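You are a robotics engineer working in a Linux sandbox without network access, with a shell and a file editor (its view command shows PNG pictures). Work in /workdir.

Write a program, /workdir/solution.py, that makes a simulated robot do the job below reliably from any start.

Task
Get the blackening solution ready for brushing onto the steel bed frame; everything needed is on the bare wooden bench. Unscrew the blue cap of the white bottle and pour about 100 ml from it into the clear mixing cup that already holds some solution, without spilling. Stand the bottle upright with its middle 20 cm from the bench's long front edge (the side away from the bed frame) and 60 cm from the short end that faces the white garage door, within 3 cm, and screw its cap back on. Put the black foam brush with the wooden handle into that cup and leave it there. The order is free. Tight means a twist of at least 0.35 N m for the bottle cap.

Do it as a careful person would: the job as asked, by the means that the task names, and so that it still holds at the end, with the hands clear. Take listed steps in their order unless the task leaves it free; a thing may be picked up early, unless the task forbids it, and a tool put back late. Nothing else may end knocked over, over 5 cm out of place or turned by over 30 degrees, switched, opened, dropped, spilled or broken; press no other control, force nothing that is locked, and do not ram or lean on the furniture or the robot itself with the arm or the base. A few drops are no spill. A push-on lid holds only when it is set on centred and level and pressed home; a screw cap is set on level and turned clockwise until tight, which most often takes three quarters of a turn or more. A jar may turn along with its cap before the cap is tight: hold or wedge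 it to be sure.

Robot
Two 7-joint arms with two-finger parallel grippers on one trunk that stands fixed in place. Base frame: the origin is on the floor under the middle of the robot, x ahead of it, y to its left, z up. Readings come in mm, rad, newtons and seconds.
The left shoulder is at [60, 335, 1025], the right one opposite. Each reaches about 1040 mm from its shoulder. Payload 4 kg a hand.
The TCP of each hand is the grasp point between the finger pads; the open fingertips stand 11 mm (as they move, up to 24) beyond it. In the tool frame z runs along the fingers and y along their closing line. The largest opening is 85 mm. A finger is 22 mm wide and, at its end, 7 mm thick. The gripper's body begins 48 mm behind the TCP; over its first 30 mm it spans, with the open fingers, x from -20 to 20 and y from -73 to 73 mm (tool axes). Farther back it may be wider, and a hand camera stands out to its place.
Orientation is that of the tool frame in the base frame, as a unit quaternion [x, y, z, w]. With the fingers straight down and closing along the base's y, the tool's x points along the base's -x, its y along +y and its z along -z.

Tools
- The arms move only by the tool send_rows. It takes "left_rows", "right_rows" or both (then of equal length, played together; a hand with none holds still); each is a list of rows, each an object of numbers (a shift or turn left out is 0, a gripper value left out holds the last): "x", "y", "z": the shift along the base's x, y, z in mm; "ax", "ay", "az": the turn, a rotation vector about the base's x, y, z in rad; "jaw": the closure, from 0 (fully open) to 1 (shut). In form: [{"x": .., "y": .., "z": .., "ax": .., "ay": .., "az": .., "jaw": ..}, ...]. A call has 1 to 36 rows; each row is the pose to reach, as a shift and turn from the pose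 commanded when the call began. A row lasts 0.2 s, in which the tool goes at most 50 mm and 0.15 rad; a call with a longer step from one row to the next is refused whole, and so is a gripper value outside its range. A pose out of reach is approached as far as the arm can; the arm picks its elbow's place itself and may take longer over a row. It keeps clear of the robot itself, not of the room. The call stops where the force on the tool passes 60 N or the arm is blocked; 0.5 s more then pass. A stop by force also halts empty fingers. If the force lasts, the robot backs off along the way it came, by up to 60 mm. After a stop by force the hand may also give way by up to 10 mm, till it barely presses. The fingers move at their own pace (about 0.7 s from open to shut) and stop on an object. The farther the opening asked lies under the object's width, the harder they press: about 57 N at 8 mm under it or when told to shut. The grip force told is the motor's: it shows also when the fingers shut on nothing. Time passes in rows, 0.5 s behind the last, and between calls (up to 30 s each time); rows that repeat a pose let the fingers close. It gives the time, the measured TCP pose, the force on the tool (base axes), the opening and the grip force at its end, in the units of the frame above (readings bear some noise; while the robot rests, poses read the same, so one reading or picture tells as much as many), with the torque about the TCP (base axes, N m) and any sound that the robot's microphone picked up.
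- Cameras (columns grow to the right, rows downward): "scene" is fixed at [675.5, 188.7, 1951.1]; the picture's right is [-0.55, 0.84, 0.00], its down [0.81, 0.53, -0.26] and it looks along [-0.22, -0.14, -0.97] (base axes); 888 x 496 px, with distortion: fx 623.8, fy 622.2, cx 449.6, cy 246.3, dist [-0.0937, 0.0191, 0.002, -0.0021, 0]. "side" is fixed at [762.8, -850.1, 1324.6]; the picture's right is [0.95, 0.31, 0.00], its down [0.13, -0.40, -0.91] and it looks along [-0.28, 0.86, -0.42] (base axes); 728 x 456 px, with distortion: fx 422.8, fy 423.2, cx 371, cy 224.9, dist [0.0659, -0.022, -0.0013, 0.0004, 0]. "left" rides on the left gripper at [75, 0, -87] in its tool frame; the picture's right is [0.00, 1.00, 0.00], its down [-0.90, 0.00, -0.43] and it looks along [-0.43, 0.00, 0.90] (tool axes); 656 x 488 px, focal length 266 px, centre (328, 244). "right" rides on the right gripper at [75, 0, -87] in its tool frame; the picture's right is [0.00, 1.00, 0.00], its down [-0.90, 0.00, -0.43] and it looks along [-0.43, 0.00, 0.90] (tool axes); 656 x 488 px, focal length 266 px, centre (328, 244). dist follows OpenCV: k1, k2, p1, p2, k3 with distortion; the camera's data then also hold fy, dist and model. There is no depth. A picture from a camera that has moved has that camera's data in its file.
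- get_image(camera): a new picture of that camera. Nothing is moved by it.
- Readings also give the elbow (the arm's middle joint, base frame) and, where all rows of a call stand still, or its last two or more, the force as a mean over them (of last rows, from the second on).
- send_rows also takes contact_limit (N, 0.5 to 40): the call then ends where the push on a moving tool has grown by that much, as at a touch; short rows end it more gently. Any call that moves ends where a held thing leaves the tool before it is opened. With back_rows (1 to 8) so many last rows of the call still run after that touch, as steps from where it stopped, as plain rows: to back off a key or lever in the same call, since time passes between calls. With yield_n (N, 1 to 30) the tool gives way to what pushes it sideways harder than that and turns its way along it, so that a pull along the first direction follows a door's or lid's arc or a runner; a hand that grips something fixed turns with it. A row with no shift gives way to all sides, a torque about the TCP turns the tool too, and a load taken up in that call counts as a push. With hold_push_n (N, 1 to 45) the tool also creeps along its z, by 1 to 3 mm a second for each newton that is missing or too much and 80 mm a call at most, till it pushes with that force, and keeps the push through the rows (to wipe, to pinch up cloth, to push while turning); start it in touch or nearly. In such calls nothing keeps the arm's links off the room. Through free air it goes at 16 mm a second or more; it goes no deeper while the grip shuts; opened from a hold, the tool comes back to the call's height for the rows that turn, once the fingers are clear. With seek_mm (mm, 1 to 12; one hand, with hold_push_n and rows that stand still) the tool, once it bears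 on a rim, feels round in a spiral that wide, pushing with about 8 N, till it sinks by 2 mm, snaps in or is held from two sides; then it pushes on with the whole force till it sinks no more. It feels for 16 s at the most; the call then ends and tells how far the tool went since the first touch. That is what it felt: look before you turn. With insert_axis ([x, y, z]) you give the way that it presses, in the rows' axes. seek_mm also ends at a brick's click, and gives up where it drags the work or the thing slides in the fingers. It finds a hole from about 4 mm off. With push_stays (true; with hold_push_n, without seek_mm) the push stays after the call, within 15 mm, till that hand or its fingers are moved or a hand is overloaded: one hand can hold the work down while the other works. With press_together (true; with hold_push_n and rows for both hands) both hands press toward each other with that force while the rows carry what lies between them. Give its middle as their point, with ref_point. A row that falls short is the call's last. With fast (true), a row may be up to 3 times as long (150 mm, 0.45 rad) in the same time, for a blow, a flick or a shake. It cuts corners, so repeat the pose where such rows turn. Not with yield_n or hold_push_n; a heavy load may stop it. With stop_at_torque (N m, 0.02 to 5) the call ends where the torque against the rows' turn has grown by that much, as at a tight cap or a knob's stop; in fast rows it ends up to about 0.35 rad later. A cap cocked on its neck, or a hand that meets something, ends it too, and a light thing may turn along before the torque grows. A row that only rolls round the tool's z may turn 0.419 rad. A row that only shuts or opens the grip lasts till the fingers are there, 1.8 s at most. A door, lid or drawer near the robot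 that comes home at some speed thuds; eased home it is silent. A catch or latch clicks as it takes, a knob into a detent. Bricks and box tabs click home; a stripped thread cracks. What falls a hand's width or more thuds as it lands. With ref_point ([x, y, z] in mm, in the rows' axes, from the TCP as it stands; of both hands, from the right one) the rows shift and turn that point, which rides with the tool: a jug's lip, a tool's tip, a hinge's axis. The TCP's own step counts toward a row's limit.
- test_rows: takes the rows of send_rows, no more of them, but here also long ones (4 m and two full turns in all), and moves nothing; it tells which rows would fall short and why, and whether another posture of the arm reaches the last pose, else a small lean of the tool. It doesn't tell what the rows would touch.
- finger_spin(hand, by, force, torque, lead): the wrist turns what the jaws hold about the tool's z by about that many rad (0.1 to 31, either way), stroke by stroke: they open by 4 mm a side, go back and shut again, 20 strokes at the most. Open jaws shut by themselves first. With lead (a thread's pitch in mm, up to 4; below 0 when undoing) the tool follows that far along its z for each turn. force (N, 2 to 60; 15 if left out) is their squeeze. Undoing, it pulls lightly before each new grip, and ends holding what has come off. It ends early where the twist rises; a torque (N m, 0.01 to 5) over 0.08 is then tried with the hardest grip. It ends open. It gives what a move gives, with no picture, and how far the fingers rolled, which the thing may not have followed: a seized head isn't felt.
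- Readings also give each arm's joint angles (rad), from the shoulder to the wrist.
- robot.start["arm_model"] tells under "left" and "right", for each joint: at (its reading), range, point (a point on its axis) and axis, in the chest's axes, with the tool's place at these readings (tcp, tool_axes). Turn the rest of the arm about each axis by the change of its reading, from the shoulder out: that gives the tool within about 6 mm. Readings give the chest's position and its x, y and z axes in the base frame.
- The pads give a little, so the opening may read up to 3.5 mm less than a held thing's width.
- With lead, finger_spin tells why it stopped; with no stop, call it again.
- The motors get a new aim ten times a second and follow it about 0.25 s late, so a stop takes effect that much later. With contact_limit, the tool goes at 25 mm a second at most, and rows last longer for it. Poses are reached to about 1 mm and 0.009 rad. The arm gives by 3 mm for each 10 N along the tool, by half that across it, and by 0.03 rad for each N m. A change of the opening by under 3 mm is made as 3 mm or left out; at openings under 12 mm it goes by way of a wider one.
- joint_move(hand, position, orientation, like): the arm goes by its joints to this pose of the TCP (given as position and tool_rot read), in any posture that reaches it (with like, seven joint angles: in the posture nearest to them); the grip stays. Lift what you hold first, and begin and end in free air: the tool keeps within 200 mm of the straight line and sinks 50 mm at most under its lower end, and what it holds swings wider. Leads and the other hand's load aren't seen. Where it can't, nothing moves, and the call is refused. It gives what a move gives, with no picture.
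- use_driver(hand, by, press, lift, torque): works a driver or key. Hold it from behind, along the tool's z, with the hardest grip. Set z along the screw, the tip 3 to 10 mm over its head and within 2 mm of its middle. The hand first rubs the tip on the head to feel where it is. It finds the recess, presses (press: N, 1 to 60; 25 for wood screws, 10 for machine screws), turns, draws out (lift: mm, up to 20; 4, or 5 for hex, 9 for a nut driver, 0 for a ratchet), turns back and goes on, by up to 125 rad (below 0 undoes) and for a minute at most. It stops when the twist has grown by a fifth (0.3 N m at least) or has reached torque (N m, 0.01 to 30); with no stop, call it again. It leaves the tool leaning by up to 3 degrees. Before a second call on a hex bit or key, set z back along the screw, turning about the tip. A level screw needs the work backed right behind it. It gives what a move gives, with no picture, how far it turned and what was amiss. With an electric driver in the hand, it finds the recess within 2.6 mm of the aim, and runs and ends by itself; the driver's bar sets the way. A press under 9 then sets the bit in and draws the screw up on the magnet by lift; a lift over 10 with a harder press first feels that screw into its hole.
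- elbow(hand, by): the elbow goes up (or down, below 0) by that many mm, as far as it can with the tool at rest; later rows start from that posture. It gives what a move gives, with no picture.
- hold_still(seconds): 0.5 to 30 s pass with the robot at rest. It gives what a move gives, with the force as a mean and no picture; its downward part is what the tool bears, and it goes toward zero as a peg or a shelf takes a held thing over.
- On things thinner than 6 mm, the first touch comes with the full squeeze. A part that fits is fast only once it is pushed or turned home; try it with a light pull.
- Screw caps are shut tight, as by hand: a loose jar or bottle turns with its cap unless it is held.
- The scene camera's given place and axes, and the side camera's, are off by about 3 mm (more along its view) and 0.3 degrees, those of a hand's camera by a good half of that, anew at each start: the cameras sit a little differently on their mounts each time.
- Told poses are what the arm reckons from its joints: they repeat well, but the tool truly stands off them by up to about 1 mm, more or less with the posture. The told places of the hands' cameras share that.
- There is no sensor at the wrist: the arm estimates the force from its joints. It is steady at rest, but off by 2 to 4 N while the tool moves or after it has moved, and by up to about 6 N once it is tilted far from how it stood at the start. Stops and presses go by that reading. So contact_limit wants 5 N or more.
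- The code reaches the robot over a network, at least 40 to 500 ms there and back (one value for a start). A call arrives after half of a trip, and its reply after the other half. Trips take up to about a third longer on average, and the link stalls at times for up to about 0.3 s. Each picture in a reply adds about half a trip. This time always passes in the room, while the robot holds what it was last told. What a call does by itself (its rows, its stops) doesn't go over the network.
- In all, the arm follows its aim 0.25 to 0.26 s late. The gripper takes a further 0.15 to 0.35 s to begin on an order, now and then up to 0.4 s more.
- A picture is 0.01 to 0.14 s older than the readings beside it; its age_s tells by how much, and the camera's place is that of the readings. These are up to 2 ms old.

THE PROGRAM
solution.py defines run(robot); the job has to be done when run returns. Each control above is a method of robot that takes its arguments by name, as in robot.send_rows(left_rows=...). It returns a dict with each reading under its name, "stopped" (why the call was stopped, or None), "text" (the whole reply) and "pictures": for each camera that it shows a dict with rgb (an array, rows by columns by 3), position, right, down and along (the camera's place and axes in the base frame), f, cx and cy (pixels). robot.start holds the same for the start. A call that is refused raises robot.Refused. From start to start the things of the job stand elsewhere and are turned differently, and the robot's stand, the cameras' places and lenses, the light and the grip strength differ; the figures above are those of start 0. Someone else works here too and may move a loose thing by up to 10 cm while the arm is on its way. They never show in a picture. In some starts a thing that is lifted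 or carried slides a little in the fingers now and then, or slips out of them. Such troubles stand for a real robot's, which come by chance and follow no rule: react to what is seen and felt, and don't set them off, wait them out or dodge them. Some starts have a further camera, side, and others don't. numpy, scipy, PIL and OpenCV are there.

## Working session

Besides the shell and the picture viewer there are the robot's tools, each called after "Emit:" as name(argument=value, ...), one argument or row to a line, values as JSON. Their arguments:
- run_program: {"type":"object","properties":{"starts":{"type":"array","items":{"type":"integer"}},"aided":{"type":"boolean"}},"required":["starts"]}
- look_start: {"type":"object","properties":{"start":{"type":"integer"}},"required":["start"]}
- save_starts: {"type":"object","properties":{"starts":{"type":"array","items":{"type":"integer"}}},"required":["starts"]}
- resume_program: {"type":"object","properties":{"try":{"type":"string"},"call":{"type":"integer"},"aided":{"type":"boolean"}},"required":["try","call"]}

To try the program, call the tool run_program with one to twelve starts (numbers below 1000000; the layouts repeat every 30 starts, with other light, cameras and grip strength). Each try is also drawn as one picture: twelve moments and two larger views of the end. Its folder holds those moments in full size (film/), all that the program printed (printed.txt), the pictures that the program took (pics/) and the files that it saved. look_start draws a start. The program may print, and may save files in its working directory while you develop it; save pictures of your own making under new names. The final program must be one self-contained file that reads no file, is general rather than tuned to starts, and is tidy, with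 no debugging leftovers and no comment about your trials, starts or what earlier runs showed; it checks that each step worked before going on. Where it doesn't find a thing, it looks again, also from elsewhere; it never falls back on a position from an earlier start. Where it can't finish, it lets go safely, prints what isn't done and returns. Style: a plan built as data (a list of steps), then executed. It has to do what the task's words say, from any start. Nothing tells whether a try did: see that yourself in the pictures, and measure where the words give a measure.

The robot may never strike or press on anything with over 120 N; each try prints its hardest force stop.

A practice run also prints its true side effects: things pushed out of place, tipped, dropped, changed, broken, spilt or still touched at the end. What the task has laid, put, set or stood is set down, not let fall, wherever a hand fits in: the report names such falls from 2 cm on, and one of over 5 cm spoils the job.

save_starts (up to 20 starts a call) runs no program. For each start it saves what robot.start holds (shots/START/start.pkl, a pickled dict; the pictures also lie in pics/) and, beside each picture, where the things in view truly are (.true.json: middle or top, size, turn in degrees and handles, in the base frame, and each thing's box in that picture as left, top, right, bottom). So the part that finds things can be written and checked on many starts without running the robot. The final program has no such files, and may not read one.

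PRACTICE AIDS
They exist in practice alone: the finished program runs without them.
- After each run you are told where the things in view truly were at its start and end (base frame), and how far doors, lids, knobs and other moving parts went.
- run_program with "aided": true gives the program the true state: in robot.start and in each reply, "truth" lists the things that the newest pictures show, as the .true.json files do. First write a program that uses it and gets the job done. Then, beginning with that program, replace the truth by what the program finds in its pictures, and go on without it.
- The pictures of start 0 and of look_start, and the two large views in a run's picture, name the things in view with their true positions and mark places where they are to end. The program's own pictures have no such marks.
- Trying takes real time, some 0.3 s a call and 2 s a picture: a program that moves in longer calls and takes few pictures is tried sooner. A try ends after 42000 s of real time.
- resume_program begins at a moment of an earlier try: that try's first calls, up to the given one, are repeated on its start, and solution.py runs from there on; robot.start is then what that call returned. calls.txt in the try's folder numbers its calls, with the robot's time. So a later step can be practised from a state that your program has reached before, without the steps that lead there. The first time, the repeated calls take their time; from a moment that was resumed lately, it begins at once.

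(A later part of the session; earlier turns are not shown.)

```bash
cd /workdir && cat src/d_find.py
```

```text
def most_agreeing(values, width):
    """Which of the values lie in the fullest window of that width."""
    order = np.sort(values)
    first = order[np.argmax(np.searchsorted(order, order + width) - np.arange(len(order)))]
    return (values >= first) & (values <= first + width)


def find_bench(views):
    """The bench by its front edge and its left end, or None where the views don't show both."""
    step = 3.0
    cells = np.stack(np.meshgrid(np.arange(250, 1100, step), np.arange(-1000, 1100, step), indexing="ij"), -1)
    fronts, ends = [np.zeros((0, 2))], [np.zeros((0, 2))]
    for view in views:
        pixels = view.project(on_bench(cells))
        seen = view.inside(pixels)
        parts, count = ndimage.label(ndimage.binary_opening(view.at(view.wood, pixels) > 0.5, iterations=3))
        if count == 0:
            continue
        top = parts == 1 + np.argmax(np.bincount(parts.ravel())[1:])
        j = np.flatnonzero(top.any(0))
        i = top.argmax(0)[j]
        fronts.append(cells[i, j][(i > 4) & seen[i - 4, j]] - (step / 2, 0))
        i = np.flatnonzero(top.any(1))
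        j = top.shape[1] - 1 - top[:, ::-1].argmax(1)[i]
        ends.append(cells[i, j][seen[i, np.minimum(j + 6, top.shape[1] - 1)]] + (0, step / 2))
    fronts, ends = np.vstack(fronts), np.vstack(ends)
    if len(fronts) < 150 or len(ends) < 30:
        return None
    yaw = max(rad(np.arange(-25, 25, 0.25)), key=lambda a: most_agreeing(fronts @ heading(a)[:2], 12).sum())
    fronts = fronts[most_agreeing(fronts @ heading(yaw)[:2], 16)]
    yaw = -np.arctan(np.polyfit(fronts[:, 1], fronts[:, 0], 1)[0])
    back, left = heading(yaw)[:2], heading(yaw + np.pi / 2)[:2]
    front = np.mean(fronts @ back)
    ends = ends[(ends @ back < front + 300) & (ends @ left > np.percentile(fronts @ left, 99) - 30)] @ left
    if len(ends) < 25 or most_agreeing(ends, 16).sum() < 25:
        return None
    return Bench(front * back + ends[most_agreeing(ends, 16)].mean() * left, yaw)


def find_clutter(views, room):
    """How high other things than those of the job may stand on each bench cell; the first view is from above."""
    cells = room.cells()
    bare = np.any([view.sample(view.wood, on_bench(cells)) >= 0.5 for view in views], 0)
    hull = cv2.convexHull(np.argwhere(ndimage.binary_opening(bare, iterations=2))[:, ::-1].astype(np.int32))
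    covered = ndimage.binary_erosion(cv2.fillConvexPoly(np.zeros(bare.shape, np.uint8), hull, 1))
    covered &= np.all(room.bench.measure(cells) > 15, -1)
    eye = views[0].origin
    for x, y, radius, top in room.posts(()):
        for height in np.linspace(0, top, 6):
            behind = eye[:2] + ((x, y) - eye[:2]) * (eye[2] - BENCH_TOP) / (eye[2] - BENCH_TOP - height)
            covered &= norm(cells - behind) > 1.15 * radius + 12
    return carve(views, room, 240.0 * covered)


def carve(views, room, heights):
    """The heights, cut down to where one of the views sees bare wood through them."""
    cells, carved, covered = room.cells(), np.zeros(heights.shape), heights > 0
    for level in np.arange(0, heights.max(), 20.0):
        for view in views:
            covered[covered] = view.sample(view.wood, on_bench(cells[covered], level)) < 0.5
        covered = ndimage.binary_opening(covered & (heights > level), np.ones((2, 2)))
        carved[covered] = level + 20
    return carved


CAP = np.array([(0, CAP_RADIUS), (CAP_HEIGHT, CAP_RADIUS)])
HANDLE = np.array([(0, HANDLE_RADIUS), (BRUSH_LENGTH, HANDLE_RADIUS)])


def cap_score(view, foot, axis=UP):
    """How well the blue cap fits, with the middle of its lower edge at each foot."""
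    cap = Round(view, foot, axis)
    from_above = ramp(np.abs(cap.camera_height - CAP_HEIGHT / 2) / cap.camera_radius, 0.3, 0.8)[..., 0]
    angle = rad(np.arange(-150, 181, 30.0))
    blue = (from_above * view.share(view.blue, cap.points(CAP_HEIGHT, 11, angle))
            + (1 - from_above) * view.share(view.blue, cap.points(8, CAP_RADIUS, angle / 3.5)))
    edges = (2 * view.edge(cap.hoop(CAP_HEIGHT, CAP_RADIUS, 100, 260, 12)) * from_above
             + 2 * view.edge(cap.flanks(CAP, np.arange(2.0, 15, 3))) * (1 - from_above)
             + view.edge(cap.hoop(0, CAP_RADIUS, -75, 75, 12)))
    return (0.25 + 0.75 * blue) * edges / 3


def held_cap_score(view, foot, axis):
    """How well the cap fits, for the camera of the hand that holds it."""
    cap = Round(view, foot, axis)
    blue = view.share(view.blue, cap.points(CAP_HEIGHT, 13, rad(np.arange(0, 360, 30.0))))
    top, skirt = cap.hoop(CAP_HEIGHT, CAP_RADIUS - 0.5, count=36), cap.hoop(0, CAP_RADIUS - 0.5, -55, 55, 12)
    return (0.5 + 0.5 * blue) * (2 * view.edge(top, 0.1) + view.edge(skirt, 0.1)) / 3


def worn_cap_score(view, foot):
    """How well the upright cap fits, for the camera of the hand that holds the bottle."""
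    cap = Round(view, foot)
    blue = view.share(view.blue, cap.points(CAP_HEIGHT / 2, CAP_RADIUS, rad(np.arange(-50, 51, 10.0))))
    edges = (view.edge(cap.hoop(0, CAP_RADIUS, -65, 65, 20), 0.15) + view.edge(cap.flanks(CAP, np.arange(2, 15, 1.5)), 0.15)
             + 0.5 * view.edge(cap.hoop(CAP_HEIGHT, CAP_RADIUS - 0.5, 100, 260, 12), 0.15))
    return (0.25 + 0.75 * blue) * edges / 2.5


def body_score(view, foot, axis=UP, lowest=10):
    """How well the bottle's white body fits, with the middle of its bottom at each foot."""
    body = Round(view, foot, axis)
    height, angle = grid((128, 136, 143), rad(np.arange(-60, 61, 30.0)))
    from_above = ramp((body.camera_height - 120) / body.camera_radius, 1.5, 3)[..., 0]
    angle = angle * (1 + from_above[..., None])
    white = view.share(view.white, body.points(height, np.interp(height, *BOTTLE.T), angle))
    edges = (view.edge(body.hoop(120, BOTTLE_RADIUS, 70, 290, 16)) * from_above
             + view.edge(body.flanks(BOTTLE, np.linspace(lowest, 153, 18))) * (1 - from_above))
    return (0.2 + 0.8 * white ** 2) * edges


def held_score(view, foot, axis):
    """How well the bottle's shoulder and top fit, with or without the cap, for the camera of the hand that holds it."""
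    body = Round(view, foot, axis)
    mouth = body.hoop(NECK_TOP, NECK_RADIUS - 0.6)
    neck = (0.5 * view.ridge(mouth, 0.6) + 0.35 * view.edge(mouth)
            + 0.4 * view.edge(body.flanks(BOTTLE, np.linspace(154, 166, 5))))
    top = np.maximum(neck, cap_score(view, foot + (CAP_TOP - CAP_HEIGHT) * axis, axis))
    return 0.55 * view.edge(body.flanks(BOTTLE, np.linspace(96, 153, 26))) + 0.45 * top


def wears_cap(view, foot, axis):
    """Whether the top of the bottle's neck is much darker than its shoulder."""
    body, angles = Round(view, foot, axis), rad(np.arange(-30, 31, 10.0))
    neck, shoulder = (view.sample(view.light, body.points(height, np.interp(height, *BOTTLE.T), angles)).mean()
                      for height in (NECK_TOP - 4, 140))
    return neck < 0.55 * shoulder


def mouth_score(view, xy):
    """How well the standing bottle's open mouth fits each place, seen from above."""
    neck = Round(view, on_bench(xy))
    dark = view.share(view.dark, neck.points(NECK_TOP, 0.6 * NECK_RADIUS, rad(np.arange(0, 360, 30.0))))
    return (0.25 + 0.75 * dark) * view.edge(neck.hoop(NECK_TOP, NECK_RADIUS - 1.2))


def top_score(view, xy):
    """How well the cap on the standing bottle fits each place."""
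    return cap_score(view, on_bench(xy, CAP_TOP - CAP_HEIGHT))


def loose_cap_score(view, xy):
    return cap_score(view, on_bench(xy))


def bottle_score(view, xy):
    return np.sqrt(body_score(view, on_bench(xy)) * top_score(view, xy))


def open_bottle_score(view, xy):
    from_above = view.origin[2] > BENCH_TOP + NECK_TOP + 80
    body = body_score(view, on_bench(xy))
    return np.sqrt(body * mouth_score(view, xy)) if from_above else body


def cup_score(view, xy):
    cup = Round(view, on_bench(xy))
    height, angle = grid((40, 70, 100), rad(np.arange(-40, 41, 20.0)))
    inside = cup.points(height, 0.8 * np.interp(height, *CUP.T), angle)
    cool = view.share(view.cool, inside)
    from_side = ramp(cup.camera_radius / cup.camera_height, 0.5, 1.2)[..., 0]
    rim = view.ridge(cup.hoop(RIM_HEIGHT, RIM_RADIUS, count=36), 3.0)
    wall = view.edge(cup.flanks(CUP, np.arange(10.0, 115, 8))) + 0.5 * view.edge(cup.hoop(0, CUP[0, 1], -60, 60, 10))
    return (0.25 + 0.75 * cool) * (rim * (1 - 0.6 * from_side) + 0.5 * wall * from_side)


def rim_score(view, xy):
    """How well the cup fits each place, for a camera that looks into it from nearby."""
    cup = Round(view, on_bench(xy))
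    height, angle = grid((60, 80, 100), rad(np.arange(140, 221, 20.0)))
    wall = 1 - view.share(view.wood, cup.points(height, np.interp(height, *CUP.T), angle))
    rim = cup.hoop(RIM_HEIGHT, RIM_RADIUS, count=36)
    return wall * (0.7 * view.band(rim, 2.0) + 0.35 * view.ridge(rim, 3.0)
                   + 0.2 * view.edge(cup.flanks(CUP, np.arange(10.0, 60, 5))))


def foam_score(view, xy):
    """How much a dark patch of the foam's size stands alone on the wood at each place."""
    ring = heading(rad(np.arange(0, 360, 30.0)))
    centre = on_bench(xy, FOAM_HEIGHT / 2)[..., None, :]
    return view.share(view.dark, centre + np.vstack([3 * ring[::3], 19 * ring])) * view.share(view.wood, centre + 56 * ring)


class Brush:
    """Brushes by their frames: the origin is the middle, x runs along the handle to the foam, y across the foam."""
    TIP, ROOT, HALF, FACE = BRUSH_LENGTH / 2, BRUSH_LENGTH / 2 - FOAM_LENGTH, FOAM_WIDTH / 2, FOAM_HEIGHT / 2

    def __init__(self, middle, axes):
        self.middle, self.axes = middle[..., None, :], np.swapaxes(axes, -1, -2)

    def points(self, along, aside=(0,), above=0):
        return self.middle + np.stack(grid(along, aside, (above,)), -1) @ self.axes

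    def lengthwise(self, *place):
        return self.points(*place), self.axes[..., :1, :], True

    def crosswise(self, *place):
        return self.points(*place), self.axes[..., 1:2, :], True


def brush_score(view, poses):
    """How well the whole lying brush fits each pose."""
    brush = Brush(*level(poses))
    tip, root, half = brush.TIP, brush.ROOT, brush.HALF
    foam = np.linspace(root + 6, tip - 6, 5)
    dark = view.share(view.dark, brush.points(foam, np.linspace(5 - half, half - 5, 5), 4))
    sides = view.edge(brush.lengthwise(foam, (-half, half), 2))
    ends = view.edge(brush.crosswise((root, tip), (5 - half, 13 - half, half - 13, half - 5)))
    axis = brush.lengthwise(np.linspace(6 - tip, root - 8, 12))
    handle = view.ridge(axis, 1.3 * HANDLE_RADIUS) * view.share(view.wood, axis[0])
    return dark ** 2 * (0.25 * sides + 0.15 * ends + 0.8 * handle)


def handle_score(view, poses):
    """How well the handle with its free end fits each pose, for a camera close by."""
    brush = Brush(*level(poses))
    last, rest, beyond = (view.band(brush.lengthwise(np.linspace(*stretch, 8) - brush.TIP), HANDLE_RADIUS)
                          for stretch in ((2, 16), (22, 85), (-18, -4)))
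    return np.sqrt(rest * np.maximum(last - 0.7 * beyond, 0))


def near_brush_score(view, poses):
    """How well the handle and the foam's root fit each pose, for a camera close by."""
    brush = Brush(*level(poses))
    root, aside = brush.ROOT, (-20, -12, 12, 20)
    dark = view.share(view.dark, brush.points((root + 3, root + 9), aside, 4))
    bare = 1 - view.share(view.dark, brush.points((root - 14, root - 20), aside))
    sides = view.edge(brush.lengthwise((root + 4, root + 10), (-brush.HALF, brush.HALF), 4))
    end = view.edge(brush.crosswise((root,), aside, -7))
    return dark * bare * (0.15 * sides + 0.3 * end + handle_score(view, poses))


def held_brush_score(view, middle, axes):
    """How well the brush fits each frame, for the camera of the hand that holds the handle's end."""
    brush = Brush(middle, axes)
    foam, across = np.linspace(brush.ROOT + 4, brush.TIP - 4, 8), (-21, -16, -11, 11, 16, 21)
    dark = view.share(view.dark, brush.points(foam[::2], across, brush.FACE))
    curves = (brush.lengthwise(foam, (-brush.HALF,), brush.FACE), brush.lengthwise(foam, (brush.HALF,), brush.FACE),
              brush.crosswise((brush.TIP,), across, brush.FACE), brush.crosswise((brush.ROOT,), across, -brush.FACE))
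    outline = sum(view.edge(curve, 0.15) for curve in curves)
    handle = view.band(brush.lengthwise(brush.ROOT - np.linspace(4, 40, 8)), HANDLE_RADIUS)
    return dark * (outline + handle) / 5


def dipped_score(view, cup):
    """How well the picture shows the brush's handle leaning out of the cup, whichever way."""
    yaw, lean = grid(rad(np.arange(0, 360, 3.0)), rad(np.arange(10, 46, 7.0)))
    along = (np.sin(lean)[:, None] * heading(yaw) + np.cos(lean)[:, None] * UP)[:, None]
    points = on_bench(cup, RIM_HEIGHT) + (RIM_RADIUS - 8) * heading(yaw)[:, None] + np.arange(-40, 1, 5.0)[:, None] * along
    return np.max(view.ridge((points, along, True), 1.3 * HANDLE_RADIUS) * view.share(view.wood, points))


def places(room, near, radius, step):
    """A grid of bench points round a place, or over the front part of the bench where there is none."""
    if near is None:
        return room.bench.point(*grid(np.arange(0, 420, step), np.arange(0, 1400, step)))
    offsets = np.arange(-radius, radius + step, step)
    return np.stack(grid(offsets, offsets), -1) + near[:2]


def find_round(score, view, room, near=None, radius=0):
    """The best place for a round thing, and its score."""
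    middle = room.bench.point(150, 600) if near is None else near
    step = np.clip(2.2 * view.grain(on_bench(middle, 100)), 1.0, 4.0)
    xy, _ = best_of(lambda p: score(view, p), places(room, near, radius, step))
    return polish(lambda p: score(view, p), xy, (2 * step, 2 * step))


def find_brush(view, room, near=None, radius=0):
    """The best pose for the brush, and its score."""
    spots = places(room, near, radius + BRUSH_LENGTH / 2, 5.0)
    values = foam_score(view, spots)
    step = np.clip(2.0 * view.grain(on_bench(spots[np.argmax(values)])), 1.5, 3.0)
    dx, dy, yaw = grid(np.arange(-9, 9.1, step), np.arange(-9, 9.1, step), rad(np.arange(0, 360, 3.0)))
    offsets = np.c_[np.c_[dx, dy] - (BRUSH_LENGTH - FOAM_LENGTH) / 2 * heading(yaw)[:, :2], yaw]
    found = [] if near is None else [polish(lambda p: brush_score(view, p), near, (14, 14, 0.15), 5)]
    for _ in range(4):
        spot = spots[np.argmax(values)]
        pose, _ = best_of(lambda p: brush_score(view, p), np.append(spot, 0) + offsets)
        found.append(polish(lambda p: brush_score(view, p), pose, (4, 4, 0.06)))
        values[norm(spots - spot) < 35] = 0
        if values.max() < 0.2:
            break
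    return max(found, key=lambda f: f[1])


def find_near(score, pose, *offsets):
    """The best pose on a grid of offsets from a pose, polished, and its score."""
    pose, _ = best_of(score, pose + np.stack(grid(*offsets), -1))
    return polish(score, pose, [1.2 * (axis[1] - axis[0]) for axis in offsets], 3)


def find_within(score, low, high, steps):
    """The best pose between two bounds, by ever closer samples round the best ones so far, and its score."""
    random = np.random.default_rng(0)
    poses = random.uniform(low, high, (8000, len(low)))
    values = score(poses)
    for k in range(6):
        best = np.argsort(values)[-(200 >> k):]
        near = random.choice(poses[best], 2000) + random.normal(0, np.multiply(steps, 0.7 ** k), (2000, len(low)))
        poses, values = np.vstack([poses[best], near]), np.append(values[best], score(near))
    return poses[np.argmax(values)], values.max()


def find_level(view, cup):
    """The height at which the liquid meets the cup's far wall, seen over the rim, and how clear (0 to 1) that is."""
    heights, angles = np.arange(8, 95, 0.25), rad(np.arange(100, 261, 2.5))
    wall = Round(view, on_bench(cup))
    points = wall.points(heights[:, None], np.interp(heights, *CUP.T)[:, None] - 1, angles)
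    pixels, normal = view.across(points, wall.spoke(angles + np.pi / 2))
    share = (BENCH_TOP + RIM_HEIGHT - points[..., 2:]) / (view.origin[2] - points[..., 2:])
    seen = view.inside(pixels) & (norm((points + share * (view.origin - points))[..., :2] - cup) < RIM_RADIUS - 7)
    strength = view.contrast(pixels, normal)
    profile = view.mean(strength / (strength + 0.15), seen, 0.2)
    k = np.argmax(profile)
    near = slice(max(k - 16, 0), k + 17)
    weights = np.maximum(profile[near] - 0.7 * profile[k], 1e-9)
    return np.sum(heights[near] * weights) / weights.sum(), profile[k] - np.median(profile)


def cup_volume(level):
    """The millilitres in the cup at that level."""
    heights = np.linspace(0, level, 50)
    return np.pi * np.mean(np.interp(heights, *CUP.T) ** 2) * level / 1000


def retained(tilt):
    """The millilitres that the bottle can hold at that tilt."""
    heights = np.arange(1.5, NECK_TOP, 1.0)
    radii = np.interp(heights, *BOTTLE.T) - 1
    chord = np.clip(((NECK_TOP - heights) / np.tan(tilt) - (NECK_RADIUS - 1)) / radii, -1, 1)
    return np.sum(radii ** 2 * (np.pi - np.arccos(chord) + chord * np.sqrt(1 - chord ** 2))) / 1000


def tilt_for(millilitres):
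    """The tilt at which the bottle holds just so much."""
    tilts = rad(np.arange(112, 39, -1.0))
    return np.interp(millilitres, [retained(tilt) for tilt in tilts], tilts)
```

```bash
cd /workdir && cat src/f_plan.py
```

```text
# ---------------------------------------------------------------- planning

GRIP_PITCH, GRIP_HEIGHT, GRIP_SHORT, STAND_OFF = rad(13), 83.0, 2.0, 115.0
CAP_GRIP, CAP_LOOK, CAP_OPENING, BENCH_SHY, WRIST_END = 7.0, 91.0, 52.0, 2.0, 2.6
LOW_CARRY, HIGH_CARRY = 26.0, RIM_HEIGHT + 26
LIP_BEYOND, LIP_CLEARANCE, DRY_TILT, MOST_TILT = 2.0, 11.0, rad(56), rad(108)
BRUSH_OPENING, BRUSH_STAND_OFF, BRUSH_CARRY, HANDLE_END, CUP_FLOOR = 64.0, 100.0, 40.0, -62.0, 4.0

BOTTLE_BALLS = np.vstack([np.c_[26 * heading(rad(np.arange(0, 360, 45.0))) + 11 * UP, np.full(8, 12.0)],
                          [(0, 0, 38, 38), (0, 0, 76, 38), (0, 0, 112, 38), (0, 0, 145, 22), (0, 0, 160, 19)]])
CAP_BALLS = np.array([(0.0, 0.0, 14.0, 20.0)])
TURNING_HAND = np.array([(0, 0, 10, 35), (0, 0, -50, 70), (0, 0, -125, 110), (0, 0, -240, 55)], float)
BRUSH_BALLS = np.array([(x, 0, 0, 8) for x in (-80, -60, -40, -20, 0, 20)]
                       + [(x, y, 0, 10) for x in (31, 47, 63, 79) for y in (-17, 0, 17)], float)


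class Grip:
    """Where a held thing's frame lies in the tool frame."""

    def __init__(self, tool_p, tool_R):
        """From the tool's pose in the thing's frame."""
        self.tool_p, self.tool_R = tool_p, tool_R

    def tool(self, p, R):
        """The tool's pose with the thing at p, R."""
        return p + apply(R, self.tool_p), R @ self.tool_R

    def thing(self, p, R):
        """The thing's pose with the tool at p, R."""
        R = R @ np.swapaxes(self.tool_R, -1, -2)
        return p - apply(R, self.tool_p), R

    def after(self, p, R):
        """The grip after the thing has slid to p, R in its own frame."""
        return Grip((self.tool_p - p) @ R, R.T @ self.tool_R)

    def load(self, balls):
        return place_balls(balls, *self.thing(np.zeros(3), np.eye(3)))


SIDE_GRIP = Grip(np.array([-GRIP_SHORT, 0, GRIP_HEIGHT]), tool_axes(0.0, GRIP_PITCH))


def slid(slide):
    """The foot and axes of a bottle whose mouth has gone forward, aside and up, and that leans forward, by so much."""
    axes = turn((0, 1, 0), slide[..., 3])
    return slide[..., :3] + NECK_TOP * (UP - axes[..., 2]), axes


def cheapest(cost, what):
    best = np.argmin(cost)
    if not np.isfinite(cost[best]):
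        raise NoWay(f"there is no way to {what}")
    return best


def side_approach(xy, yaw, back):
    """The tool's pose that far back from holding the standing bottle."""
    return SIDE_GRIP.tool(on_bench(xy) - np.asarray(back)[..., None] * heading(yaw), turn(UP, yaw))


def side_costs(hand, xy):
    """Directions from which to take or leave the bottle standing at xy, and their costs."""
    yaws = rad(np.arange(-120, 121, 5.0))
    p, R = side_approach(xy, yaws[:, None], np.linspace(0, STAND_OFF, 4))
    p = np.concatenate([p, p[:, -1:] + 60 * UP], 1)
    return yaws, hand.cost(p, R, hand_balls(FULL_OPENING), ("bottle", "bench", "brush"))


def plan_level_way(hand, grip, balls, start, end, lifts, skip):
    """A way between two places (x, y, height, yaw) for a held thing with these balls: its cost and the tool's poses."""
    t, bends, others = np.linspace(0, 1, 13)[:, None], np.arange(-140, 141, 70.0), hand.other.balls
    dx, dy, lift, dyaw = grid(bends, bends, lifts, rad([-35, 0, 35]))
    way = start + t * (end - start) + 4 * t * (1 - t) * np.c_[dx, dy, 0 * dx, dyaw][:, None]
    way[..., 2] = lift[:, None]
    way = np.concatenate([np.tile(start, (len(way), 1, 1)), way, np.tile(end, (len(way), 1, 1))], 1)
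    at, axes = on_bench(way, way[..., 2]), turn(UP, way[..., 3])
    p, R = grip.tool(at, axes)
    load = place_balls(balls, at, axes)
    load_gap = np.minimum(hand.room.clearance(load, skip), gap_between(load, others))[:, 1:-1].min(1)
    cost = (hand.cost(p, R, hand_balls(hand.width), skip, others) + strain(load_gap, 6, 26)
            + np.hypot(dx, dy) / 400 + np.abs(dyaw) / 4 + (lift - min(lifts)) / 250
            + 2 * ramp(hand.room.bench.measure(way)[..., 0], 70, 0).mean(1))
    best = np.argmin(cost)
    return cost[best], (p[best, 1:-1], R[best, 1:-1])


def plan_carry(hand, grip, start, end):
    """The cost of carrying the bottle between two places, and the way."""
    lifts = [lift for lift in (LOW_CARRY, 50.0, HIGH_CARRY, HIGH_CARRY + 60) if lift >= max(start[2], end[2]) - 12]
    return plan_level_way(hand, grip, BOTTLE_BALLS, start, end, lifts or [start[2]], ("bottle", "bench"))


def best_carry(hand, grip, start, ends, costs, what):
    """Among the cheapest ends, the best one together with the way there."""
    best = (np.inf,)
    for k in np.argsort(costs)[:10]:
        if costs[k] < best[0]:
            cost, way = plan_carry(hand, grip, start, ends[k])
            best = min(best, (costs[k] + 0.5 * cost, ends[k], way), key=lambda choice: choice[0])
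    if not np.isfinite(best[0]):
        raise NoWay(f"there is no way to {what}")
    return best[1:]


def standing_gap(room, xy):
    """How far the bottle would stand from other things at each place."""
    return room.clearance(place_balls(BOTTLE_BALLS, on_bench(xy), np.eye(3)), ("bottle", "bench"))


def over_cap(hand, xy, top):
    """The tool's poses for holding, and for looking at, a cap whose top is that high at each place."""
    p = on_bench(xy[..., None, :], top + np.array([CAP_GRIP, CAP_LOOK + 20]))
    toward = p[..., :1, :] - hand.arm.shoulder
    return p, tool_axes(np.arctan2(toward[..., 1], toward[..., 0]), np.pi / 2)


def work_costs(left, right, places):
    """The cost of working the cap with the bottle at each place (x, y, height, yaw)."""
    room, taking = left.room, NO_BALLS
    if room.cap is not None:
        taking = place_balls(TURNING_HAND, *over_cap(right, room.cap, CAP_HEIGHT)).reshape(-1, 4)
    p, R = side_approach(places[:, None], places[:, None, 3], np.array([0, 40.0]))
    bottles = place_balls(BOTTLE_BALLS, on_bench(places), np.eye(3))
    return (right.cost(*over_cap(right, places, CAP_TOP), TURNING_HAND, ("bottle",))
            + left.cost(p, R, hand_balls(FULL_OPENING), ("bottle", "bench", "brush"), taking)
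            + strain(np.minimum(standing_gap(room, places), gap_between(bottles, taking)), 10, 45)
            + strain(room.bench.measure(places)[:, 0], BOTTLE_RADIUS + 12, BOTTLE_RADIUS + 45)
            + 2 * np.maximum(places[:, 3] - rad(10), 0))


def plan_work_spot(left, right, grip, start):
    """Where to stand the bottle so that both hands can work on it, and the way there."""
    from_front, from_end, yaw = grid(np.arange(55, 230, 20.0), np.arange(350, 950, 30.0), rad(np.arange(-80, 26, 15.0)))
    places = np.c_[left.room.bench.point(from_front, from_end), 0 * yaw, yaw]
    costs = work_costs(left, right, places) + norm(places[:, :2] - start[:2]) / 1200 + np.abs(yaw - start[3]) / 10
    return best_carry(left, grip, start, places, costs, "stand the bottle within reach of both hands")


def plan_cap_spot(hand):
    """A bare place on the bench for the cap, well away from the other hand."""
    from_front, from_end = grid(np.arange(45, 260, 15.0), np.arange(400, 1200, 20.0))
    xy = hand.room.bench.point(from_front, from_end)
    p, R = over_cap(hand, xy, CAP_HEIGHT)
    apart = gap_between(place_balls(TURNING_HAND, p, R).reshape(len(xy), -1, 4), hand.other.balls)
    costs = (hand.cost(p, R, TURNING_HAND, ("bench", "cap"), least=-15) + strain(apart, 15, 150)
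             + strain(from_front, 30, 120) + norm(xy - hand.arm.shoulder[:2]) / 1000)
    return xy[cheapest(costs, "lay the cap down")]


def pour_poses(grip, cup, yaw, side, tilt):
    """The tool's pose with the bottle tilted to one side of its heading, clear of the rim.

    Upright, the bottle is beside the cup; as it tilts, its lip comes over the cup's middle.
    """
    tilt = np.asarray(tilt, float)
    back = NECK_TOP - np.linspace(0, NECK_TOP, 85)
    bulge = np.interp(NECK_TOP - back, *BOTTLE.T) - NECK_RADIUS
    sine, cosine = np.sin(tilt)[..., None], np.cos(tilt)[..., None]
    over_cup = bulge * cosine - back * sine > -LIP_BEYOND - RIM_RADIUS - LIP_CLEARANCE
    height = RIM_HEIGHT + LIP_CLEARANCE + 15 * ramp(tilt, rad(40), 0)
    height = height + np.max((back * cosine + bulge * sine) * over_cup, -1)
    side = np.asarray(side, float)[..., None]
    R = turn(side * heading(yaw), tilt) @ turn(UP, yaw)
    beyond = LIP_BEYOND - 60 * ramp(tilt, rad(45), 0)[..., None]
    lip = on_bench(cup, height) + beyond * side * heading(yaw - np.pi / 2)
    p, R = grip.tool(lip - apply(R, NECK_TOP * UP - side * (0, NECK_RADIUS, 0)), R)
    balls = place_balls(hand_balls(2 * BOTTLE_RADIUS), p, R)
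    room = (balls[..., 3] + LIP_CLEARANCE) ** 2 - np.maximum(norm(balls[..., :2] - cup) - RIM_RADIUS, 0) ** 2
    lift = (BENCH_TOP + RIM_HEIGHT + np.sqrt(np.abs(room)) - balls[..., 2]) * (room > 0)
    return p + lift.max(-1, initial=0)[..., None] * UP, R


CAMERA_AT = np.array([75.0, 0.0, -87.0])
CAMERA_AXES = np.array([[0, 1, 0], [-0.903, 0, -0.429], [-0.429, 0, 0.903]])


def watch_costs(hand, cup):
    """Poses from which the hand's camera looks down into the cup, past its own fingers, and their costs."""
    toward = cup - hand.arm.shoulder[:2]
    look, distance, steep, down, aside, roll = grid(
        np.arctan2(toward[1], toward[0]) + rad(np.arange(-100, 101, 20.0)), (280, 330, 390), rad([55, 60, 66]),
        rad([0, 8, 16, 24]), rad([-32, -16, 0, 16, 32]), rad(np.arange(-135, 181, 45.0)))
    sight = tool_axes(look, steep, roll)
    eye = on_bench(cup, 35) + 40 * heading(look) - distance[:, None] * sight[..., 2]
    R = sight @ turn((0, 1, 0), down) @ turn((1, 0, 0), aside)
    p = eye - apply(R, CAMERA_AT)
    seen = (rings([(0, 42), (RIM_HEIGHT, RIM_RADIUS + 8)], on_bench(cup)) - eye[:, None]) @ R @ CAMERA_AXES.T
    u, v = np.moveaxis(seen[..., :2] / np.maximum(seen[..., 2:], 1e-3), -1, 0)
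    fine = (np.abs(u).max(1) < 1.0) & (v.min(1) > -0.85) & ((v - 0.3 * np.abs(u)).max(1) < 0.03)
    fine &= norm((p + 14 * R[..., 2])[:, :2] - cup) > RIM_RADIUS + 25
    p, R, eye = p[fine], R[fine], eye[fine]
    cost = hand.cost(p[:, None] + np.array([0, 50.0])[:, None] * UP, R[:, None], hand.body, ("bottle",), least=15)
    cost += ((distance - 280) / 300 + 2 * np.abs(steep - rad(61)) + np.abs(aside) / 5 + np.abs(roll) / 20)[fine]
    order = np.argsort(cost)[:min(900, np.isfinite(cost).sum())]
    return p[order], R[order], eye[order], cost[order]


def in_sight(eyes, cup, balls):
    """For each eye, the share of the liquid's far edge that the balls leave free."""
    away = np.arctan2(cup[1] - eyes[:, 1], cup[0] - eyes[:, 0])
    edge = on_bench(cup, 45) + 41 * heading(away[:, None] + rad(np.arange(-50, 51, 12.5)))
    ray = eyes[:, None] - edge
    ray /= norm(ray)[..., None]
    offsets = balls[:, :3] - edge[..., None, :]
    passing = norm(offsets) ** 2 - np.einsum("erbi,eri->erb", offsets, ray) ** 2
    return np.all(passing > balls[:, 3] ** 2, -1).mean(-1)


def plan_pour(left, right, grip, start, spurned):
    """The heading and side for pouring, the way there, and the pose from which the right hand watches.

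    Spurned are places from which watching has failed.
    """
    room, cup = left.room, left.room.cup
    yaws, sides = grid(rad(np.arange(-100, 101, 10.0)), (-1, 1))
    tilts = rad([0, 22, 45, 68, 88, np.degrees(MOST_TILT)])
    p, R = pour_poses(grip, cup, yaws[:, None], sides[:, None], tilts)
    loads = place_balls(grip.load(BOTTLE_BALLS), p, R)
    costs = (left.cost(p, R, hand_balls(left.width), ("bottle", "cup"))
             + strain(room.clearance(loads, ("bottle", "cup")).min(1), 12, 40)
             + np.abs(yaws - rad(-25)) / 6)
    watch_p, watch_R, eye, watch_cost = watch_costs(right, cup)
    for place in spurned:
        watch_cost += 2 * ramp(norm(eye - place), 130, 30)
    watcher = right.arm.balls(watch_p, watch_R, right.arm.solve(watch_p, watch_R)[1], right.body)
    best = (np.inf,)
    for k in np.argsort(costs)[:24]:
        if not len(watch_cost) or costs[k] + watch_cost.min() >= best[0]:
            break
        pourer = left.arm.balls(p[k], R[k], left.arm.solve(p[k], R[k])[1], left.body)
        watching = (watch_cost + strain(gap_between(watcher, pourer.reshape(-1, 4)), 20, 70)
                    + strain(in_sight(eye, cup, pourer[3:5].reshape(-1, 4)), 0.3, 0.9))
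        w = np.argmin(watching)
        if costs[k] + watching[w] < best[0]:
            foot = grip.thing(p[k, 0], R[k, 0])[0]
            cost, way = plan_carry(left, grip, start, np.r_[foot - BENCH_TOP * UP, yaws[k]])
            choice = (costs[k] + watching[w] + 0.5 * cost, yaws[k], sides[k], way, (watch_p[w], watch_R[w]))
            if choice[0] < best[0]: info = (costs[k], watch_cost[w], watching[w], in_sight(eye[w:w + 1], cup, pourer[3:5].reshape(-1, 4))[0], *(eye[w] - on_bench(cup)), *watch_R[w][:, 2])  #dbg
            best = min(best, choice, key=lambda c: c[0])
    if not np.isfinite(best[0]):
        raise NoWay("there is no way to pour into the cup and watch it")
    note("pour plan cost %.2f yaw %d side %d" % (best[0], np.degrees(best[1]), best[2]), np.array(info))  #dbg
    return best[1:]


def brush_grip(along, pitch, roll=0.0):
    """The grip on the lying brush's handle, with the fingertips just off the bench."""
    reach = finger_reach(2 * HANDLE_RADIUS)
    height = reach * np.sin(pitch) + 11 * abs(np.cos(pitch)) + 1.5
    return Grip(np.array([along - (reach - 16) * np.cos(pitch), 0, height - FOAM_HEIGHT / 2]), tool_axes(0.0, pitch, roll))


DIP_GRIPS = [brush_grip(HANDLE_END, pitch) for pitch in rad([42, 50, 58])]
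RELAY_GRIPS = [brush_grip(*how) for how in zip(*grid((0, HANDLE_END), rad([50, 70, 90, 110, 130]), (0, np.pi)))]

Move = namedtuple("Move", "hand grip end dip")


def swung(slide):
    """The frame of a brush whose handle has gone forward, aside and up between the pads, and has turned, by so much."""
    axes = turn((0, 1, 0), slide[..., 3])
    return slide[..., :3] + HANDLE_END * ((1, 0, 0) - axes[..., 0]), axes


def way_in(p, R):
    """The way of the open hand to the handle."""
    return p[..., None, :] - np.array([BRUSH_STAND_OFF, 60, 25, 0])[:, None] * R[..., None, :, 2]


def pick_costs(hand, grip, poses):
    """The cost of getting to the handle of the brush that lies at each pose."""
    p, R = grip.tool(*level(poses))
    path = np.concatenate([way_in(p, R), p[:, None] + BRUSH_CARRY * UP], 1)
    return hand.cost(path, R[:, None], hand_balls(BRUSH_OPENING), ("brush", "bench"), hand.other.balls, 0, 25)


def resting_costs(room, poses):
    """What it costs that the brush at each pose is near other things, or near an edge that it could fall over."""
    balls = place_balls(BRUSH_BALLS, *level(poses))
    return strain(room.clearance(balls, ("brush", "bench")), 12, 50) + strain(room.bench.measure(balls).min((1, 2)), 20, 130)


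def dipping(cup, yaw, lean, height):
    """The frame of the brush with its foam down in the cup's middle, and that high over the cup's floor."""
    R = turn(UP, yaw) @ turn((0, 1, 0), np.pi / 2 + lean)
    return on_bench(cup, CUP_FLOOR + FOAM_LENGTH / 2 + height) - (BRUSH_LENGTH - FOAM_LENGTH) / 2 * R[..., 0], R


def backing_away(p, R):
    """The way of the open hand from the brush in the cup."""
    return p[..., None, :] - np.array([40, 90.0])[:, None] * R[..., None, :, 2]


def dip_costs(hand, grip, yaw, lean):
    """The cost of lowering the brush into the cup, and of backing away, for each yaw and lean."""
    p, R = grip.tool(*dipping(hand.room.cup, yaw[:, None], lean[:, None], np.linspace(HIGH_CARRY, 0, 3)))
    path = np.concatenate([p, backing_away(p[:, -1], R[:, 0])], 1)
    return hand.cost(path, R, hand_balls(BRUSH_OPENING), ("brush",), hand.other.balls, 4, 20) + 3 * lean ** 2


def rising(pose, cup, yaw, lean):
    """The frames of the brush from level at a pose beside the cup to hanging over the cup."""
    t = np.linspace(0, 1, 11)
    turned, shifted = ramp(t, 0.1, 1), np.c_[ramp(t, 0.4, 1), ramp(t, 0.4, 1), ramp(t, 0, 0.5)]
    R = (turn(UP, pose[..., 2:] + (yaw[..., None] - pose[..., 2:]) * turned)
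         @ turn((0, 1, 0), (np.pi / 2 + lean[..., None]) * turned))
    first, last = (p + Brush.TIP * axes[..., 0] for p, axes in (level(pose, BRUSH_CARRY), dipping(cup, yaw, lean, HIGH_CARRY)))
    return first[..., None, :] + shifted * (last - first)[..., None, :] - Brush.TIP * R[..., 0], R


def plan_dips(hand, grip, yaws):
    """Poses beside the cup for the level brush, the cost of going on from each into the cup, and the yaw and lean there."""
    room = hand.room
    around, away, yaw = grid(rad(np.arange(0, 360, 30.0)), (100, 140), yaws)
    poses = np.c_[room.cup + (away[:, None] * heading(around) - Brush.TIP * heading(yaw))[:, :2], yaw]
    costs = resting_costs(room, poses) + 0.5 * pick_costs(hand, grip, poses)
    best = np.argsort(costs)[:min(200, np.isfinite(costs).sum())]
    index, spin, lean = grid(best, rad(np.arange(-160, 161, 40.0)), rad([0, -14, 14]))
    poses, yaw = poses[index], poses[index, 2] + spin
    costs = costs[index] + dip_costs(hand, grip, yaw, lean) + np.abs(spin) / 4
    fine = np.flatnonzero(np.isfinite(costs))
    frames = rising(poses[fine], room.cup, yaw[fine], lean[fine])
    costs[fine] += (hand.cost(*grip.tool(*frames), hand_balls(2 * HANDLE_RADIUS), ("brush",), hand.other.balls)
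                    + strain(room.clearance(place_balls(BRUSH_BALLS, *frames), ("brush",)).min(1), 10, 25))
    best = np.argsort(costs)[:np.isfinite(costs).sum()]
    best = best[np.unique(index[best], return_index=True)[1]]
    return poses[best], costs[best], np.c_[yaw, lean][best]


def distance_costs(starts, ends):
    return norm(ends[..., :2] - starts[..., :2]) / 600 + np.abs(ends[..., 2] - starts[..., 2]) / 8


def plan_pick(hands, brush):
    """How to move the lying brush on, and the low way for that.

    Where no grip leads from here into the cup, the move has no dip: the brush is laid down at its end and taken anew.
    """
    room, yaws = hands[0].room, brush[2] + rad(np.arange(-280, 281, 20.0))
    from_front, from_end, yaw = grid((80, 120, 160, 200), np.arange(250, 1000, 60.0), yaws)
    rests = np.c_[room.bench.point(from_front, from_end), yaw]
    rests = rests[np.isfinite(resting_costs(room, rests))]
    options = [(hand, grip, *plan_dips(hand, grip, yaws)) for hand in hands for grip in DIP_GRIPS]
    anew = np.min([pick_costs(hand, grip, rests) + (costs + distance_costs(rests[:, None], ends)).min(1, initial=np.inf)
                   for hand, grip, ends, costs, _ in options], 0) + resting_costs(room, rests) + 0.6
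    rests, anew = rests[np.isfinite(anew)], anew[np.isfinite(anew)]
    options += [(hand, grip, rests, anew + pick_costs(hand, grip, rests) + grip.tool_R[0, 2] ** 2, [None] * len(rests))
                for hand in hands for grip in RELAY_GRIPS]
    guesses = []
    for hand, grip, ends, costs, dips in options:
        costs = costs + pick_costs(hand, grip, brush[None]) + distance_costs(brush, ends)
        fine = np.flatnonzero(np.isfinite(costs))
        straight = brush + np.linspace(0, 1, 9)[:, None] * (ends[fine, None] - brush)
        costs[fine] += hand.reach(*grip.tool(*level(straight, BRUSH_CARRY)))[0]
        for _ in range(min(6, len(costs))):
            k = np.argmin(costs)
            guesses.append((costs[k], Move(hand, grip, ends[k], dips[k])))
            costs[distance_costs(ends[k], ends) < 0.15] = np.inf
    best = (np.inf,)
    for guess, move in sorted(guesses, key=lambda choice: choice[0])[:60]:
        if guess < best[0]:
            cost, way = plan_level_way(move.hand, move.grip, BRUSH_BALLS, np.insert(brush, 2, BRUSH_CARRY),
                                       np.insert(move.end, 2, BRUSH_CARRY), [BRUSH_CARRY], ("brush", "bench"))
            best = min(best, (guess + 0.5 * cost, move, way), key=lambda choice: choice[0])
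    if not np.isfinite(best[0]):
        raise NoWay("there is no way to take the brush")
    m = best[1]; note("brush plan %.2f" % best[0], m.hand.name, "along %d pitch %d roll %d" % (m.grip.tool_p[0], np.degrees(np.arccos(m.grip.tool_R[0, 2])), m.grip.tool_R[1, 1] < 0 ), m.end - brush, "RELAY" if m.dip is None else ("at", room.bench.measure(m.end), "yaw %d spin %d lean %d" % tuple(np.degrees([wrap(m.end[2]), m.dip[0] - m.end[2], m.dip[1]]))))  #dbg
    return best[1:]
```

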